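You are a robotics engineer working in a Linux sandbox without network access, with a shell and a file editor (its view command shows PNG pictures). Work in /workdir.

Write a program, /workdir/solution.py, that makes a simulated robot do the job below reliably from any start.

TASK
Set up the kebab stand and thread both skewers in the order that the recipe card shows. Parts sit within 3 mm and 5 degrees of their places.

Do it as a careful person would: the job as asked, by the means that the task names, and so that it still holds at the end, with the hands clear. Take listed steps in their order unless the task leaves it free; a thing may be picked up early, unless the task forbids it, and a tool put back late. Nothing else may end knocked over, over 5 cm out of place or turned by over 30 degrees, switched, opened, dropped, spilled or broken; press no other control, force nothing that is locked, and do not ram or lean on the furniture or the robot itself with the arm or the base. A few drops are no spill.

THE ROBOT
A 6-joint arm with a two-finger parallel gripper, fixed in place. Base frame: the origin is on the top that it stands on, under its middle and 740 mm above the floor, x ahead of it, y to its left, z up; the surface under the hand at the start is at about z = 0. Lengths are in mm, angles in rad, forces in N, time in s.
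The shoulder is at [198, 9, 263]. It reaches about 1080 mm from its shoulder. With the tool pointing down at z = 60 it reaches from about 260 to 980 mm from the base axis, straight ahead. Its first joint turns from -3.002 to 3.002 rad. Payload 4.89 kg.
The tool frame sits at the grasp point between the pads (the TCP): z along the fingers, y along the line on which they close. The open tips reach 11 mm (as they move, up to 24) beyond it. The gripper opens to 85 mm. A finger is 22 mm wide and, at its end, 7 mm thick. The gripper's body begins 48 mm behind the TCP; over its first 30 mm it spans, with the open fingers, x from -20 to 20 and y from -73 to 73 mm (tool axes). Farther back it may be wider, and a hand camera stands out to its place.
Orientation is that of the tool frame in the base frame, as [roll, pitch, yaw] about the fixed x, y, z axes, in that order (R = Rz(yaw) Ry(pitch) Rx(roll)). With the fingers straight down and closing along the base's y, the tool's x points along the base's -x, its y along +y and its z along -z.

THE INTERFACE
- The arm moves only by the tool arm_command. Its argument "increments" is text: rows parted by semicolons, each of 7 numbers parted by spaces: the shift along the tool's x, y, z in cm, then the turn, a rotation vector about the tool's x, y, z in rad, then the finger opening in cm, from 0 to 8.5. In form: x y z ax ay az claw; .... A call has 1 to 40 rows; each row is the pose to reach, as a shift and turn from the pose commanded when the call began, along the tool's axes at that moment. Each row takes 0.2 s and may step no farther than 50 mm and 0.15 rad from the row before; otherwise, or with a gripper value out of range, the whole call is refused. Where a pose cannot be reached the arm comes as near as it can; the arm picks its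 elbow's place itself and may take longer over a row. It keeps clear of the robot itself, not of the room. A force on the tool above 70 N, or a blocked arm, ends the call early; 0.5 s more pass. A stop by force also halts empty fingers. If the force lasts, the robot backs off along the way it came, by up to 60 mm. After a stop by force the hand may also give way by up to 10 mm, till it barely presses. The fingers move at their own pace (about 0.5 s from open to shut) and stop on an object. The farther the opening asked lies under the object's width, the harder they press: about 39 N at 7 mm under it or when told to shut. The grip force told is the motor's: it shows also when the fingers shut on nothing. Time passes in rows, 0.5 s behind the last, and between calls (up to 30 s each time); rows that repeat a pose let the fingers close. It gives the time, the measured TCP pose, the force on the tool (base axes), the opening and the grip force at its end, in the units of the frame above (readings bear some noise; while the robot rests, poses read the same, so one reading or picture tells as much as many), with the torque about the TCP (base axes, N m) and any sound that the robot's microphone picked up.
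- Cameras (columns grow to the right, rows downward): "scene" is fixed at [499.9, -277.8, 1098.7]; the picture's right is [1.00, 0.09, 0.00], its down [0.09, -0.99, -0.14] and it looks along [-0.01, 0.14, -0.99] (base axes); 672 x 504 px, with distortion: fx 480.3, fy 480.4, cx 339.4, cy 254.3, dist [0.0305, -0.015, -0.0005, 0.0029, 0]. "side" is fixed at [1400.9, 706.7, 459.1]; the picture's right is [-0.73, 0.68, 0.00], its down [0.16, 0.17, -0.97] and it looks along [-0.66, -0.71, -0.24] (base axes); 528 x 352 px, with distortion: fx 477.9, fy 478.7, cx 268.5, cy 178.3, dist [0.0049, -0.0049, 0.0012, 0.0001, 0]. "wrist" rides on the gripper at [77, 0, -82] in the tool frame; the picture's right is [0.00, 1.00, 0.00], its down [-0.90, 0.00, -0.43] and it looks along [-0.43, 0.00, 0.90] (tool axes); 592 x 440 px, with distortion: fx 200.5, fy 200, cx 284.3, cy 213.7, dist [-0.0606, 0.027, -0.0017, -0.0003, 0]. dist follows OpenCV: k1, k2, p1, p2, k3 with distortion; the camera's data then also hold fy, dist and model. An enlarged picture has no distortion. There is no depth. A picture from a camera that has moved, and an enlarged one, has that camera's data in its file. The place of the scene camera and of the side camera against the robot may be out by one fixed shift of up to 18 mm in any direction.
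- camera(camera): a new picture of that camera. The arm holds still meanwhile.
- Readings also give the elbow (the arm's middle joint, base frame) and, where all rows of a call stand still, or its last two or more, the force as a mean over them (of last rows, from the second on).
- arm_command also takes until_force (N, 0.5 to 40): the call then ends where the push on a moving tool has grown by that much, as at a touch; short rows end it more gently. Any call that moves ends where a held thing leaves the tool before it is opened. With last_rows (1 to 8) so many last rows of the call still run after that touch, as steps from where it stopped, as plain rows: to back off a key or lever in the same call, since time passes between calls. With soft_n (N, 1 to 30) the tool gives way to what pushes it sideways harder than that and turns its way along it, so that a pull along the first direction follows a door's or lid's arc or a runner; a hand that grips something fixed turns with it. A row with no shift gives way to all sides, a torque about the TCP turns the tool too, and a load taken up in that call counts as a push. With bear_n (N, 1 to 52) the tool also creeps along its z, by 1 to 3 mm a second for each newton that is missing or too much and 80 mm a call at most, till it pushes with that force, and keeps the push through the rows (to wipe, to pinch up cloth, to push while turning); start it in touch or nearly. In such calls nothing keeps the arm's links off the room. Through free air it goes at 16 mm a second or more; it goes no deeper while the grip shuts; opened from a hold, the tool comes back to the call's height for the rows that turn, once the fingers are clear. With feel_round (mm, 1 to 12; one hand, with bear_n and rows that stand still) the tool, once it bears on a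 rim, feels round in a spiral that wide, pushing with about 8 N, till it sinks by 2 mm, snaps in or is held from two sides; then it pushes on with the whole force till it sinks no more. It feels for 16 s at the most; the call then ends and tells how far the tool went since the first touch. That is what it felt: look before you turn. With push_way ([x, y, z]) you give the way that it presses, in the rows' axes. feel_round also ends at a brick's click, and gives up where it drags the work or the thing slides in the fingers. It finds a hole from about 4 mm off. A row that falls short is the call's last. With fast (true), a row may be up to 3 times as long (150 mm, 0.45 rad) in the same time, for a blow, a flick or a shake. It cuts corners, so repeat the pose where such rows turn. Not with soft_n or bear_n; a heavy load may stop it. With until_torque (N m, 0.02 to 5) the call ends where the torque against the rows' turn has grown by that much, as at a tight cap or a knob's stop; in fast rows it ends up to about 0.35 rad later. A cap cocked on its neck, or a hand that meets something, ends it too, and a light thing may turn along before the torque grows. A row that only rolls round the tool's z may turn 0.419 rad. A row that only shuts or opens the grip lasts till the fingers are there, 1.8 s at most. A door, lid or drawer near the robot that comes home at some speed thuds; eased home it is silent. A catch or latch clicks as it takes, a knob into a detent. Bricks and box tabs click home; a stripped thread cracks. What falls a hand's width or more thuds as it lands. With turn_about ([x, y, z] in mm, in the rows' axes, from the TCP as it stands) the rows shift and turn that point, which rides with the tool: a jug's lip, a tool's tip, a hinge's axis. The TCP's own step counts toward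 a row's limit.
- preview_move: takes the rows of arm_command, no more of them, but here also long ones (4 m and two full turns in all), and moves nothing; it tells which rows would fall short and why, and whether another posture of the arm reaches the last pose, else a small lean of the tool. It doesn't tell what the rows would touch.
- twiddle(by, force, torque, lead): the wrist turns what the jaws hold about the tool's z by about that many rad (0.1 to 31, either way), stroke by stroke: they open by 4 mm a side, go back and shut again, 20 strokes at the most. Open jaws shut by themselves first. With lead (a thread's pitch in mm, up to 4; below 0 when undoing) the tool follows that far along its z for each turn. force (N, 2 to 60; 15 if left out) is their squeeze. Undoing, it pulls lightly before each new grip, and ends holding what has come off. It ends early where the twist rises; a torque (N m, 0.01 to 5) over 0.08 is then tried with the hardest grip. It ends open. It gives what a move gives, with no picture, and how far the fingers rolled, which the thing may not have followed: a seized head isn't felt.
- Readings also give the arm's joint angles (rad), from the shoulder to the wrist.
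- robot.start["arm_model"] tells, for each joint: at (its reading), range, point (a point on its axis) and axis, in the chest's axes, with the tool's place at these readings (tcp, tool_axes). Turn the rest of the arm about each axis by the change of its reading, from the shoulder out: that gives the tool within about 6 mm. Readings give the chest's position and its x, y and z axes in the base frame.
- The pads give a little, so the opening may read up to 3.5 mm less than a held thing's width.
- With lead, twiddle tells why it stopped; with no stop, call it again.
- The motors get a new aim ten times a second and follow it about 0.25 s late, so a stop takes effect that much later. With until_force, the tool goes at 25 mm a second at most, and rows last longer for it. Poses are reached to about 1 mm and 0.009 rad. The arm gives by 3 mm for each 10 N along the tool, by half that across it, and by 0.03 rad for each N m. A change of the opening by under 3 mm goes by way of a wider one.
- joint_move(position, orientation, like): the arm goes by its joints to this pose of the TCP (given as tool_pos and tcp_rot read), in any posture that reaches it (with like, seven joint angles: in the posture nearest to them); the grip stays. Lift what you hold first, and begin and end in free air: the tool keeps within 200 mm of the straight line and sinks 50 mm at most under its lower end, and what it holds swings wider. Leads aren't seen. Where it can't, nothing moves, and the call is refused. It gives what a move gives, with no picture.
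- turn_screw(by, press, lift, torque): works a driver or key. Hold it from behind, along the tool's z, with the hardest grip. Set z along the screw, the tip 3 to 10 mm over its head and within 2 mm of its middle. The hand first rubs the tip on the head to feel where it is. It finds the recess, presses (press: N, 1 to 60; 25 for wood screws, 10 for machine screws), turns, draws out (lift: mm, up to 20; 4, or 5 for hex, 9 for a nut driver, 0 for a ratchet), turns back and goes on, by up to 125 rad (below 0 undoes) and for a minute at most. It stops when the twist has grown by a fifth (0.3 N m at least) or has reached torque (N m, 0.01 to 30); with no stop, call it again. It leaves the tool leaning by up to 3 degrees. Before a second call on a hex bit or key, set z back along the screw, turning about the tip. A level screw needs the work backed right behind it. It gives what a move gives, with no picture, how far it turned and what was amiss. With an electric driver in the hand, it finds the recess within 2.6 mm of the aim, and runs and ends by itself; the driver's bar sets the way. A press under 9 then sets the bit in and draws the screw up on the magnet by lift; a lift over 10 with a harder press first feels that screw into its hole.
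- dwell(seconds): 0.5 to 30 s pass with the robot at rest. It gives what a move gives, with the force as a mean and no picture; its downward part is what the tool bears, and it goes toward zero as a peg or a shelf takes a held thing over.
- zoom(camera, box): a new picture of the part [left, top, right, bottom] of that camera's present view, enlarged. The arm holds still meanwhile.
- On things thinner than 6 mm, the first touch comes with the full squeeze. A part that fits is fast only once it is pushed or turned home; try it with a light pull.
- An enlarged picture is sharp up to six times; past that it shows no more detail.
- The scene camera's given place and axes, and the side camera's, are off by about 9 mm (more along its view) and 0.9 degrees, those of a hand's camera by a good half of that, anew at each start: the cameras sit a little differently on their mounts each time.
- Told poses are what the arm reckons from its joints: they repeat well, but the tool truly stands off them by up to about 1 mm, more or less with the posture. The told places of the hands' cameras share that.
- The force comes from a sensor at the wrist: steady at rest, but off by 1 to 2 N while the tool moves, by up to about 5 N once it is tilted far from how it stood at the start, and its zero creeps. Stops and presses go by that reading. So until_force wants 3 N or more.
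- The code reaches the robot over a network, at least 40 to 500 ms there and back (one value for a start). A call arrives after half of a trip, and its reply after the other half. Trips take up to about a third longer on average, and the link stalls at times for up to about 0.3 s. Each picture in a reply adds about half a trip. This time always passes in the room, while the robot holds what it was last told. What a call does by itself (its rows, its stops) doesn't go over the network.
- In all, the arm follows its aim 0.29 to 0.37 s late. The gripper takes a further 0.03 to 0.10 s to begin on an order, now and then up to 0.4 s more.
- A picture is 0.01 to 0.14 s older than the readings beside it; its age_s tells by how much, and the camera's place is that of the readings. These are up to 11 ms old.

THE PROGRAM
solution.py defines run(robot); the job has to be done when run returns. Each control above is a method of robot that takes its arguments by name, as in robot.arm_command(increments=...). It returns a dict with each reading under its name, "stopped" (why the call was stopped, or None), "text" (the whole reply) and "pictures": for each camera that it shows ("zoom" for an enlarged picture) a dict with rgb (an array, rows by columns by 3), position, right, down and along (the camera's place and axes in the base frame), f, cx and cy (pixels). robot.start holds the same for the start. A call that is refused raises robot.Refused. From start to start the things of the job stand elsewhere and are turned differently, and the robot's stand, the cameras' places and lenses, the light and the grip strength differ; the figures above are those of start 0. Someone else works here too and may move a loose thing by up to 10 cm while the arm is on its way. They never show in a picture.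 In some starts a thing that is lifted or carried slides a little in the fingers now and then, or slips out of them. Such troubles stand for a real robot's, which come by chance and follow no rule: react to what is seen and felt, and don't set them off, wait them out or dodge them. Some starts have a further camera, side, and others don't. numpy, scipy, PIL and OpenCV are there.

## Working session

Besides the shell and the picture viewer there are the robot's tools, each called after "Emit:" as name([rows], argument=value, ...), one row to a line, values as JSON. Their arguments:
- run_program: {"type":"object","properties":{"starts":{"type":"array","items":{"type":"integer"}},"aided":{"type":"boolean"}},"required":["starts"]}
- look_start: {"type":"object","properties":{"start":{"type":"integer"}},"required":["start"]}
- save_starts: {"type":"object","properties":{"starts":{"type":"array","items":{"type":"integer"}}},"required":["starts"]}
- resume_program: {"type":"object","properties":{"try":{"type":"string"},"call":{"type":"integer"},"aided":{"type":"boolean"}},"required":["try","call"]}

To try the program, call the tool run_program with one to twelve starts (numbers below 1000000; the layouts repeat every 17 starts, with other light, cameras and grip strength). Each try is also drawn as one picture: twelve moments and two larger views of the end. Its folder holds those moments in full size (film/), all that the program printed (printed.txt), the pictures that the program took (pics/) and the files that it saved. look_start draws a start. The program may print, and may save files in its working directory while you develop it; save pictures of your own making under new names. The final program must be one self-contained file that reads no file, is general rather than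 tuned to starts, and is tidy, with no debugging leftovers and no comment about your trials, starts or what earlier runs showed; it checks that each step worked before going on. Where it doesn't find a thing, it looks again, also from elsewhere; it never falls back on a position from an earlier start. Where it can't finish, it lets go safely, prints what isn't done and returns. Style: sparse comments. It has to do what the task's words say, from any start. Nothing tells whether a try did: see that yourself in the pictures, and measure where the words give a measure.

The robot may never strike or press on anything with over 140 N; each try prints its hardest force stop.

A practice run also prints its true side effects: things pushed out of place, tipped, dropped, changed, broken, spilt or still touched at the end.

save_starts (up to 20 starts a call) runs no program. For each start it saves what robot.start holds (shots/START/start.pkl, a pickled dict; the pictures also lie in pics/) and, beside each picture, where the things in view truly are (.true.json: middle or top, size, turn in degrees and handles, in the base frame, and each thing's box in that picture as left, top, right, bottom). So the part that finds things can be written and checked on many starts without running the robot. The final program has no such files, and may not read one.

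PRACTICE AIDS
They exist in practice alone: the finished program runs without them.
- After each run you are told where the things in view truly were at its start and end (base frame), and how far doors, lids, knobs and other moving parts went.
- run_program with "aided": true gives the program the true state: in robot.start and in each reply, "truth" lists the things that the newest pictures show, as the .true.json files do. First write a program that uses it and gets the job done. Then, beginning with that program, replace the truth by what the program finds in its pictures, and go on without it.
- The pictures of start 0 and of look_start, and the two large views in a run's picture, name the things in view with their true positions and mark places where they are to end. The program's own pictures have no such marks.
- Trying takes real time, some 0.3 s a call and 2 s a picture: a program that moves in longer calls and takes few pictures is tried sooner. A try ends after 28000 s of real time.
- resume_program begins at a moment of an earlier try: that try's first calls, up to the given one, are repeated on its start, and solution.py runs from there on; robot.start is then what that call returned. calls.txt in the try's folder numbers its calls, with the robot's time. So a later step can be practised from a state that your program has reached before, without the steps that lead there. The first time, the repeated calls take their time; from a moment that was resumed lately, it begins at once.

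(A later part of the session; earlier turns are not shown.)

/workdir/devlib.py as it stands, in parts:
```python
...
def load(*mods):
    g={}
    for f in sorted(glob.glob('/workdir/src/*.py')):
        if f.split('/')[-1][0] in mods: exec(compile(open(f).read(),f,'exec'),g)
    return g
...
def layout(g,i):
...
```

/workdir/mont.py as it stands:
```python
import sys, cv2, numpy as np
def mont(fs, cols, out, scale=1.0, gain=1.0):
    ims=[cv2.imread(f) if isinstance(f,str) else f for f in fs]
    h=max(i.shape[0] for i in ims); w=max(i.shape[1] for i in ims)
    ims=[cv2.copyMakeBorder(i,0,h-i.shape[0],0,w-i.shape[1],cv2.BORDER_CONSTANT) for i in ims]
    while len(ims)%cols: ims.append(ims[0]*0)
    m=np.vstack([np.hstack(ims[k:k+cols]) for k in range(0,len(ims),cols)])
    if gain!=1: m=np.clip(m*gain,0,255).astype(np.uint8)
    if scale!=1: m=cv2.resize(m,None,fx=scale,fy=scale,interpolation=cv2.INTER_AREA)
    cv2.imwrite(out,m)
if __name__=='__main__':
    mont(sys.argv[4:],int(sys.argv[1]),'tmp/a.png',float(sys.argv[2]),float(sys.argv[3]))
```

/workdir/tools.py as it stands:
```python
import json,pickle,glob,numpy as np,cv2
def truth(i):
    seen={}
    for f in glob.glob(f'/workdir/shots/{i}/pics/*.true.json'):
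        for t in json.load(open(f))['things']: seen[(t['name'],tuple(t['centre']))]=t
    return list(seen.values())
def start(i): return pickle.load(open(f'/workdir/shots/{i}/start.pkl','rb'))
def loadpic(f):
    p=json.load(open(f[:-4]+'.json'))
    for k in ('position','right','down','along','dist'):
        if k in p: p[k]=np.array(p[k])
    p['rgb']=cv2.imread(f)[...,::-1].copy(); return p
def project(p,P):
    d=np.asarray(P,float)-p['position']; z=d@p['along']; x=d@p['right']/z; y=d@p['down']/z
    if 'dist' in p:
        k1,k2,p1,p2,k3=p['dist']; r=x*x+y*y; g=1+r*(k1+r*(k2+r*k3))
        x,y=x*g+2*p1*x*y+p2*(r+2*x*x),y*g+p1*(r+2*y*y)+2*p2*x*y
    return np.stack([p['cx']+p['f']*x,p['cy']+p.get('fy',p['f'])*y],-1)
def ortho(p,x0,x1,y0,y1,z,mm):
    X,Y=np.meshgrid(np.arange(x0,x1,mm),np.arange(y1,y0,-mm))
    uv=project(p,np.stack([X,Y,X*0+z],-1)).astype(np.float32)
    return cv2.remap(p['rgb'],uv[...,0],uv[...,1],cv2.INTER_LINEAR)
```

Emit:
run_program(starts=[22], aided=true)

```text
start 22: the program ran to its end; ended at 298 s after 189 calls; force stops 0; side effects: none; picture: runs/012_start22/film.png
truly, at the start (base frame, mm): iron kebab stand middle [496.0, -137.0, 18.0], turned -88.0 degrees; drip trough middle [295.0, -109.0, 9.0], turned -84.0 degrees; steel skewer middle [201.0, -140.0, 77.0], turned 156.0 degrees; baby potato middle [532.0, -306.0, 14.0], turned -65.0 degrees; shallot chunk middle [763.0, -403.0, 12.0], turned 180.0 degrees; zucchini round middle [891.0, -235.0, 10.0], turned -58.0 degrees; cherry tomato middle [840.0, -383.0, 14.0], turned -85.0 degrees; steel skewer middle [168.0, -213.0, 77.0], turned 156.0 degrees; baby potato middle [317.0, -282.0, 14.0], turned -27.0 degrees; shallot chunk middle [836.0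, -174.0, 12.0], turned 87.0 degrees; zucchini round middle [731.0, -214.0, 20.0], turned -22.0 degrees; cherry tomato middle [468.0, -286.0, 14.0], turned 167.0 degrees; kebab recipe card middle [445.0, -452.0, 133.0], turned 180.0 degrees; skewer holder middle [185.0, -177.0, 13.0], turned 156.0 degrees
truly, at the end (base frame, mm): iron kebab stand middle [496.0, -137.0, 18.0], turned -88.0 degrees; drip trough middle [495.0, -137.0, 21.0], turned -87.0 degrees; steel skewer middle [493.0, -87.0, 87.0], turned -11.0 degrees; baby potato middle [493.0, -88.0, 53.0], turned -56.0 degrees; shallot chunk middle [498.0, -188.0, 79.0], turned 82.0 degrees; zucchini round middle [497.0, -188.0, 101.0], turned -83.0 degrees; cherry tomato middle [497.0, -188.0, 125.0], turned 156.0 degrees; steel skewer middle [498.0, -188.0, 87.0], turned -10.0 degrees; baby potato middle [497.0, -187.0, 53.0], turned 5.0 degrees; shallot chunk middle [494.0, -88.0, 79.0], turned 70.0 degrees; zucchini round middle [494.0, -87.0, 101.0], turned -22.0 degrees; cherry tomato middle [494.0, -88.0, 125.0], turned -172.0 degrees; white prep board middle [729.0, -182.0, 5.0], turned -179.0 degrees; kebab recipe card middle [445.0, -452.0, 133.0], turned 180.0 degrees
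 trough 58.0 23.6 [-0.434 -0.619  0.011  0.004 -0.002 -0.003]
over [ 0.565  0.553  0.835 -0.    -0.001  0.004]
   stop: stopped in row 7: the force on the tool changed by as much as was asked; the commanded pos 58.0 24.6
put True [ 0.328 -0.043 -0.48  -0.002 -0.002 -0.005]
grip skewer 4.8 22.6 [ 0.37   0.4   -0.265  0.001  0.007  0.002]
over [-0.003 -0.295 -0.326 -0.    -0.    -0.001]
   stop: stopped in row 6: the force on the tool changed by as much as was asked; the commanded pos 4.3 22.8
put True [-8.770e-01  4.470e-01 -1.581e+00  1.000e-03 -2.000e-03 -1.000e-03]
grip skewer 4.8 21.9 [ 0.288  0.452 -0.138 -0.001 -0.002  0.003]
over [ 0.161 -0.013 -0.547 -0.001 -0.004 -0.003]
   stop: stopped in row 6: the force on the tool changed by as much as was asked; the commanded pos 4.3 23.0
put True [-1.420e+00 -2.490e-01 -2.458e+00  1.000e-03 -0.000e+00  2.000e-03]
grip potato 37.2 15.0 [-0.496  0.06   0.3    0.004 -0.004 -0.002]
over [-0.588 -0.287  0.103 -0.002 -0.    -0.002]
put False [ 0.012  0.39  -0.101 -0.002 -0.    -0.002]
grip potato 36.0 10.4 [-0.6    0.5   -0.3   -0.006  0.002 -0.003]
over [-0.689 -0.29  -0.006 -0.003 -0.     0.001]
put False [ 0.389 -0.281 -0.404 -0.003 -0.     0.001]
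grip shallot 33.6 14.8 [-1.92e+00  4.50e-02 -6.70e+00  7.00e-03 -4.00e-03  3.00e-03]
over [ 0.082  0.15  -0.702  0.002 -0.003  0.003]
put False [ 0.145 -0.059  0.299 -0.001 -0.005 -0.004]
grip shallot 33.6 15.7 [-0.207  0.8    0.318 -0.003  0.003 -0.004]
over [ 0.399 -0.497  0.207 -0.004 -0.001 -0.   ]
put False [-0.288 -0.783 -0.498  0.004 -0.     0.004]
grip zucchini 36.4 6.8 [-0.1    0.1    0.    -0.002 -0.     0.006]
over [ 0.233  0.759 -0.199  0.002  0.    -0.   ]
put False [ 0.353  0.062  0.1   -0.005  0.003 -0.   ]
grip zucchini 36.4 6.6 [-0.232  0.162  0.     0.005 -0.    -0.005]
over [-0.591  0.159 -0.8   -0.003 -0.005  0.002]
put False [ 0.205 -0.303 -0.098  0.004  0.003  0.001]
grip tomato 30.8 14.7 [ 0.104 -0.435  0.3   -0.004 -0.005 -0.003]
over [ 0.495  0.007  0.299 -0.     0.    -0.002]
   stop: stopped in row 11: the force on the tool changed by as much as was asked; the commanded po 30.8 14.7
put True [ 0.005  0.153  0.202 -0.002  0.    -0.002]
grip tomato 30.0 11.9 [ 0.366 -0.053  0.262  0.007  0.001  0.   ]
over [ 0.406  0.273  0.417 -0.009 -0.001 -0.   ]
   stop: stopped in row 11: the force on the tool changed by as much as was asked; the commanded po 30.0 11.8
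put True [-0.329 -0.832  0.226  0.003 -0.005  0.002]
real 308.51731276512146 calls 189
```

```bash
cd /workdir
python3 - <<'E'
import pickle,numpy as np
np.set_printoptions(suppress=True,precision=2,linewidth=200)
L=pickle.load(open('runs/012_start22/log.pkl','rb'))
for e in L: print(e['n'],e['label'],e['pose'][:3,3],e['pose'][:3,2],e['q'],e['width'],e['load'],round(e['pic']['f']))
E
ls runs/012_start22 runs/012_start22/film
```

```text
3 survey [ 587.7 -167.4  380.6] [-0.13 -0.22 -0.97] [-0.44  0.16  1.58  1.72  1.83 -1.49] 85.3 None 200
5 survey [ 586.  -313.6  380.8] [-0.13  0.22 -0.97] [-0.79  0.4   1.21  1.35  1.5   0.26] 85.3 None 200
6 scene [ 586.  -313.6  380.8] [-0.13  0.22 -0.97] [-0.79  0.4   1.21  1.35  1.5   0.26] 85.3 None 676
8 calib [ 420.7 -136.1  230.9] [ 0.26  0.   -0.97] [-0.85 -0.29  2.47  2.35  1.37  2.31] 85.3 None 731
9 calibwide [ 420.7 -136.1  230.9] [ 0.26  0.   -0.97] [-0.85 -0.29  2.47  2.35  1.37  2.31] 85.3 None 200
11 calib [ 532.7 -235.4  140.4] [-0.25  0.43 -0.87] [-0.78  0.53  1.67  1.69  1.44  0.93] 85.3 None 397
13 calib [565.8 -26.8 204.5] [-0.25 -0.43 -0.87] [-0.1   0.33  1.86  1.96  2.04 -0.74] 85.3 None 539
14 calibwide [565.8 -26.8 204.5] [-0.25 -0.43 -0.87] [-0.1   0.33  1.86  1.96  2.04 -0.74] 85.3 None 200
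16 calib [ 462.6 -134.1  172.2] [ 0.22  0.12 -0.97] [-0.79 -0.01  2.4   2.46  1.32 -2.19] 85.3 None 393
18 card [ 444.5 -188.7  362.8] [ 0.   -0.7  -0.71] [-0.4  -0.19  2.24  2.43  2.27 -1.94] 85.3 None 366
20 hoverwide [ 296.3 -116.9   93.8] [-0.04  0.4  -0.91] [-1.14  0.    2.59  2.19  1.44 -2.84] 82.0 None 200
21 hover [ 296.3 -116.9   93.8] [-0.04  0.4  -0.91] [-1.14  0.    2.59  2.19  1.44 -2.84] 82.0 None 325
27 align [ 496.4 -145.5   73.2] [-0.01  0.41 -0.91] [-0.78  0.42  2.14  2.24  1.28 -2.43] 58.0 trough 269
32 seated [ 495.9 -144.7  107.1] [-0.01  0.41 -0.91] [-0.78  0.34  2.12  2.15  1.28 -2.44] 70.4 None 326
35 hoverwide [ 204.4 -139.8  183.1] [-0.41  0.01 -0.91] [-1.02 -0.41  2.6   1.95  1.93  2.16] 29.5 None 200
36 hover [ 204.4 -139.8  183.1] [-0.41  0.01 -0.91] [-1.02 -0.41  2.6   1.95  1.93  2.16] 29.5 None 752
42 align [491.  -87.2 155.4] [ 0.37  0.15 -0.92] [-0.73  0.06  2.51  2.76  1.2  -1.07] 4.3 skewer 391
43 held [491.  -87.2 155.4] [ 0.37  0.15 -0.92] [-0.73  0.06  2.51  2.76  1.2  -1.07] 4.3 skewer 1158
48 seated [491.2 -88.3 195.5] [ 0.37  0.15 -0.92] [-0.73 -0.06  2.46  2.6   1.2  -1.07] 16.8 None 688
50 hoverwide [ 169.8 -215.1  185.3] [-0.2   0.07 -0.98] [-1.47 -0.44  2.6   2.07  1.76  2.02] 28.8 None 200
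51 hover [ 169.8 -215.1  185.3] [-0.2   0.07 -0.98] [-1.47 -0.44  2.6   2.07  1.76  2.02] 28.8 None 704
59 align [ 495.3 -185.7  157.8] [ 0.21 -0.03 -0.98] [-0.76  0.14  2.33  2.65  1.45 -0.61] 4.3 skewer 484
60 held [ 495.3 -185.7  157.8] [ 0.21 -0.03 -0.98] [-0.76  0.14  2.33  2.65  1.45 -0.61] 4.3 skewer 1032
65 seated [ 496.3 -187.1  196.3] [ 0.21 -0.03 -0.98] [-0.76  0.05  2.28  2.51  1.45 -0.6 ] 16.8 None 856
67 hoverwide [ 531.2 -306.2   96.8] [-0.  0. -1.] [-0.82  0.48  1.97  2.44  1.57  0.24] 63.1 None 200
68 hover [ 531.2 -306.2   96.8] [-0.  0. -1.] [-0.82  0.48  1.97  2.44  1.57  0.24] 63.1 None 648
74 align [492.9 -87.6 196.3] [ 0. -0. -1.] [-0.51  0.04  2.22  2.26  1.57  0.33] 37.2 potato 405
75 held [492.9 -87.6 196.3] [ 0. -0. -1.] [-0.51  0.04  2.22  2.26  1.57  0.33] 37.2 potato 668
80 seated [494.5 -87.3 209.2] [ 0.01 -0.01 -1.  ] [-0.5   0.02  2.2   2.23  1.58  0.33] 51.7 None 796
82 hoverwide [ 316.1 -281.9   96. ] [-0.    0.01 -1.  ] [-1.19  0.16  2.48  2.63  1.57  0.38] 63.6 None 200
83 hover [ 316.1 -281.9   96. ] [-0.    0.01 -1.  ] [-1.19  0.16  2.48  2.63  1.57  0.38] 63.6 None 877
89 align [ 499.  -187.5  195.2] [-0.  0. -1.] [-0.69  0.13  2.13  2.25  1.57  0.5 ] 36.0 potato 288
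90 held [ 499.  -187.5  195.2] [-0.  0. -1.] [-0.69  0.13  2.13  2.25  1.57  0.5 ] 36.0 potato 823
95 seated [ 497.7 -187.1  209.8] [ 0.01  0.01 -1.  ] [-0.69  0.1   2.12  2.21  1.56  0.49] 51.2 None 868
97 hoverwide [ 835.9 -174.    95.5] [-0.01  0.   -1.  ] [-0.39  0.92  1.13  2.05  1.57  0.3 ] 59.2 None 200
98 hover [ 835.9 -174.    95.5] [-0.01  0.   -1.  ] [-0.39  0.92  1.13  2.05  1.57  0.3 ] 59.2 None 630
104 align [495.8 -89.9 202.9] [-0. -0. -1.] [-0.51  0.04  2.2   2.24  1.58  0.33] 33.6 shallot 431
105 held [495.8 -89.9 202.9] [-0. -0. -1.] [-0.51  0.04  2.2   2.24  1.58  0.33] 33.6 shallot 695
110 seated [495.8 -88.9 216.3] [ 0.   -0.01 -1.  ] [-0.5   0.01  2.19  2.21  1.58  0.34] 47.6 None 744
112 hoverwide [ 762.5 -399.2   95.9] [-0.01 -0.26 -0.97] [-0.62  0.92  1.21  2.27  1.78 -2.2 ] 59.6 None 200
113 hover [ 762.5 -399.2   95.9] [-0.01 -0.26 -0.97] [-0.62  0.92  1.21  2.27  1.78 -2.2 ] 59.6 None 860
119 align [ 501.7 -186.7  197.5] [-0.26  0.04 -0.97] [-0.62  0.24  1.93  1.93  1.69 -0.47] 33.6 shallot 526
120 held [ 501.7 -186.7  197.5] [-0.26  0.04 -0.97] [-0.62  0.24  1.93  1.93  1.69 -0.47] 33.6 shallot 836
125 seated [ 502.  -187.8  210.7] [-0.26  0.03 -0.97] [-0.62  0.23  1.91  1.9   1.69 -0.47] 48.0 None 924
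127 hoverwide [ 740.4 -206.1  104.6] [-0. -0. -1.] [-0.48  0.73  1.48  2.2   1.57 -0.48] 64.0 None 200
128 hover [ 740.4 -206.1  104.6] [-0. -0. -1.] [-0.48  0.73  1.48  2.2   1.57 -0.48] 64.0 None 884
134 align [494.7 -87.8 195.3] [ 0. -0. -1.] [-0.51  0.05  2.21  2.26  1.57 -0.54] 36.4 zucchini 480
135 held [494.7 -87.8 195.3] [ 0. -0. -1.] [-0.51  0.05  2.21  2.26  1.57 -0.54] 36.4 zucchini 842
140 seated [493.7 -86.8 208.4] [-0.    0.01 -1.  ] [-0.51  0.02  2.2   2.22  1.57 -0.54] 51.9 None 877
142 hoverwide [ 890.9 -235.5   94.7] [-0. -0. -1.] [-0.43  1.1   0.77  1.88  1.57 -0.61] 64.0 None 200
143 hover [ 890.9 -235.5   94.7] [-0. -0. -1.] [-0.43  1.1   0.77  1.88  1.57 -0.61] 64.0 None 766
149 align [ 497.7 -186.3  194. ] [-0. -0. -1.] [-0.68  0.13  2.13  2.26  1.58 -0.37] 36.4 zucchini 376
150 held [ 497.7 -186.3  194. ] [-0. -0. -1.] [-0.68  0.13  2.13  2.26  1.58 -0.37] 36.4 zucchini 763
155 seated [ 497.6 -187.1  207.9] [-0.01 -0.01 -1.  ] [-0.68  0.1   2.11  2.22  1.58 -0.37] 51.9 None 722
157 hoverwide [ 468.2 -286.1  101.8] [ 0.    0.01 -1.  ] [-0.89  0.36  2.15  2.51  1.57 -0.02] 56.0 None 200
158 hover [ 468.2 -286.1  101.8] [ 0.    0.01 -1.  ] [-0.89  0.36  2.15  2.51  1.57 -0.02] 56.0 None 640
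164 align [495.3 -87.4 201.4] [ 0.01  0.   -1.  ] [-0.51  0.04  2.21  2.25  1.57 -0.02] 30.8 tomato 421
165 held [495.3 -87.4 201.4] [ 0.01  0.   -1.  ] [-0.51  0.04  2.21  2.25  1.57 -0.02] 30.8 tomato 681
170 seated [493.3 -87.  213.3] [-0. -0. -1.] [-0.5   0.01  2.19  2.21  1.57 -0.02] 44.8 None 634
172 hoverwide [ 836.9 -380.6  104.5] [ 0.08 -0.24 -0.97] [-0.56  1.01  1.01  2.23  1.73 -2.5 ] 55.6 None 200
173 hover [ 836.9 -380.6  104.5] [ 0.08 -0.24 -0.97] [-0.56  1.01  1.01  2.23  1.73 -2.5 ] 55.6 None 707
179 align [ 502.8 -187.6  202. ] [-0.26  0.03 -0.97] [-0.62  0.24  1.92  1.93  1.7  -0.46] 30.0 tomato 507
180 held [ 502.8 -187.6  202. ] [-0.26  0.03 -0.97] [-0.62  0.24  1.92  1.93  1.7  -0.46] 30.0 tomato 710
185 seated [ 501.8 -187.9  214.2] [-0.26  0.03 -0.97] [-0.62  0.22  1.9   1.9   1.7  -0.46] 44.0 None 758
187 final [419.5 -78.6 270.9] [ 0.43 -0.25 -0.87] [-0.63 -0.5   2.62  2.64  1.52 -0.97] 44.0 None 462
189 final [572.2 -75.6 270.3] [-0.43 -0.25 -0.87] [-0.24  0.35  1.6   1.55  1.92 -2.97] 44.0 None 451
runs/012_start22:
calls.txt
film
film.png
log.pkl
pics
printed.txt
solution.py

runs/012_start22/film:
00_0s.png
01_17s.png
02_33s.png
03_60s.png
04_79s.png
05_102s.png
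06_123s.png
07_147s.png
08_180s.png
09_225s.png
10_264s.png
11_298s.png
```

View /workdir/runs/012_start22/film.png

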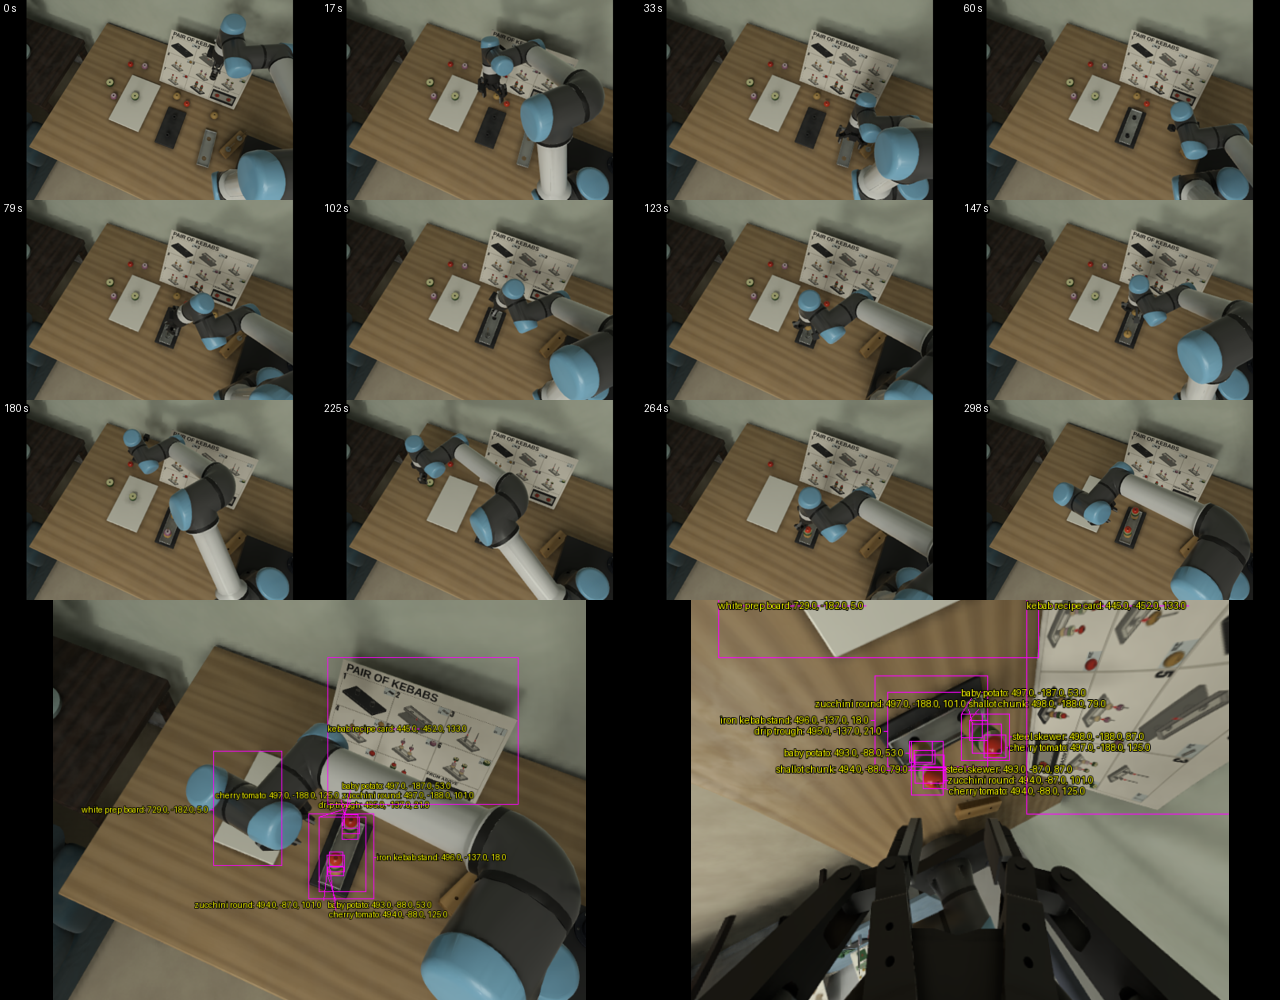

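```bash
cd /workdir; cat > show.py <<'E'
import sys,pickle,cv2,numpy as np,glob
from mont import mont
def logs(run): return pickle.load(open(glob.glob(f'/workdir/runs/{run}*/log.pkl')[0],'rb'))
def bgr(e): return cv2.imdecode(e['pic']['rgb'],1)
if __name__=='__main__':
    L=logs(sys.argv[1]); sel=sys.argv[2].split(',')
    ims=[]
    for e in L:
        if e['label'] in sel or str(e['n']) in sel:
            im=np.clip(bgr(e)*1.3,0,255).astype(np.uint8); cv2.putText(im,f"{e['n']} {e['label']}",(5,22),0,0.8,(0,255,255),2); ims.append(im)
    mont(ims,int(sys.argv[3]),'tmp/a.png',float(sys.argv[4]))
E
python3 show.py 012 survey,calib,calibwide,card,21,27,32,36,42,43,48,68,74,75,80,98,104,105,110,128,134,135,140,164,170,187 5 0.65
```

```text
(no output)
```

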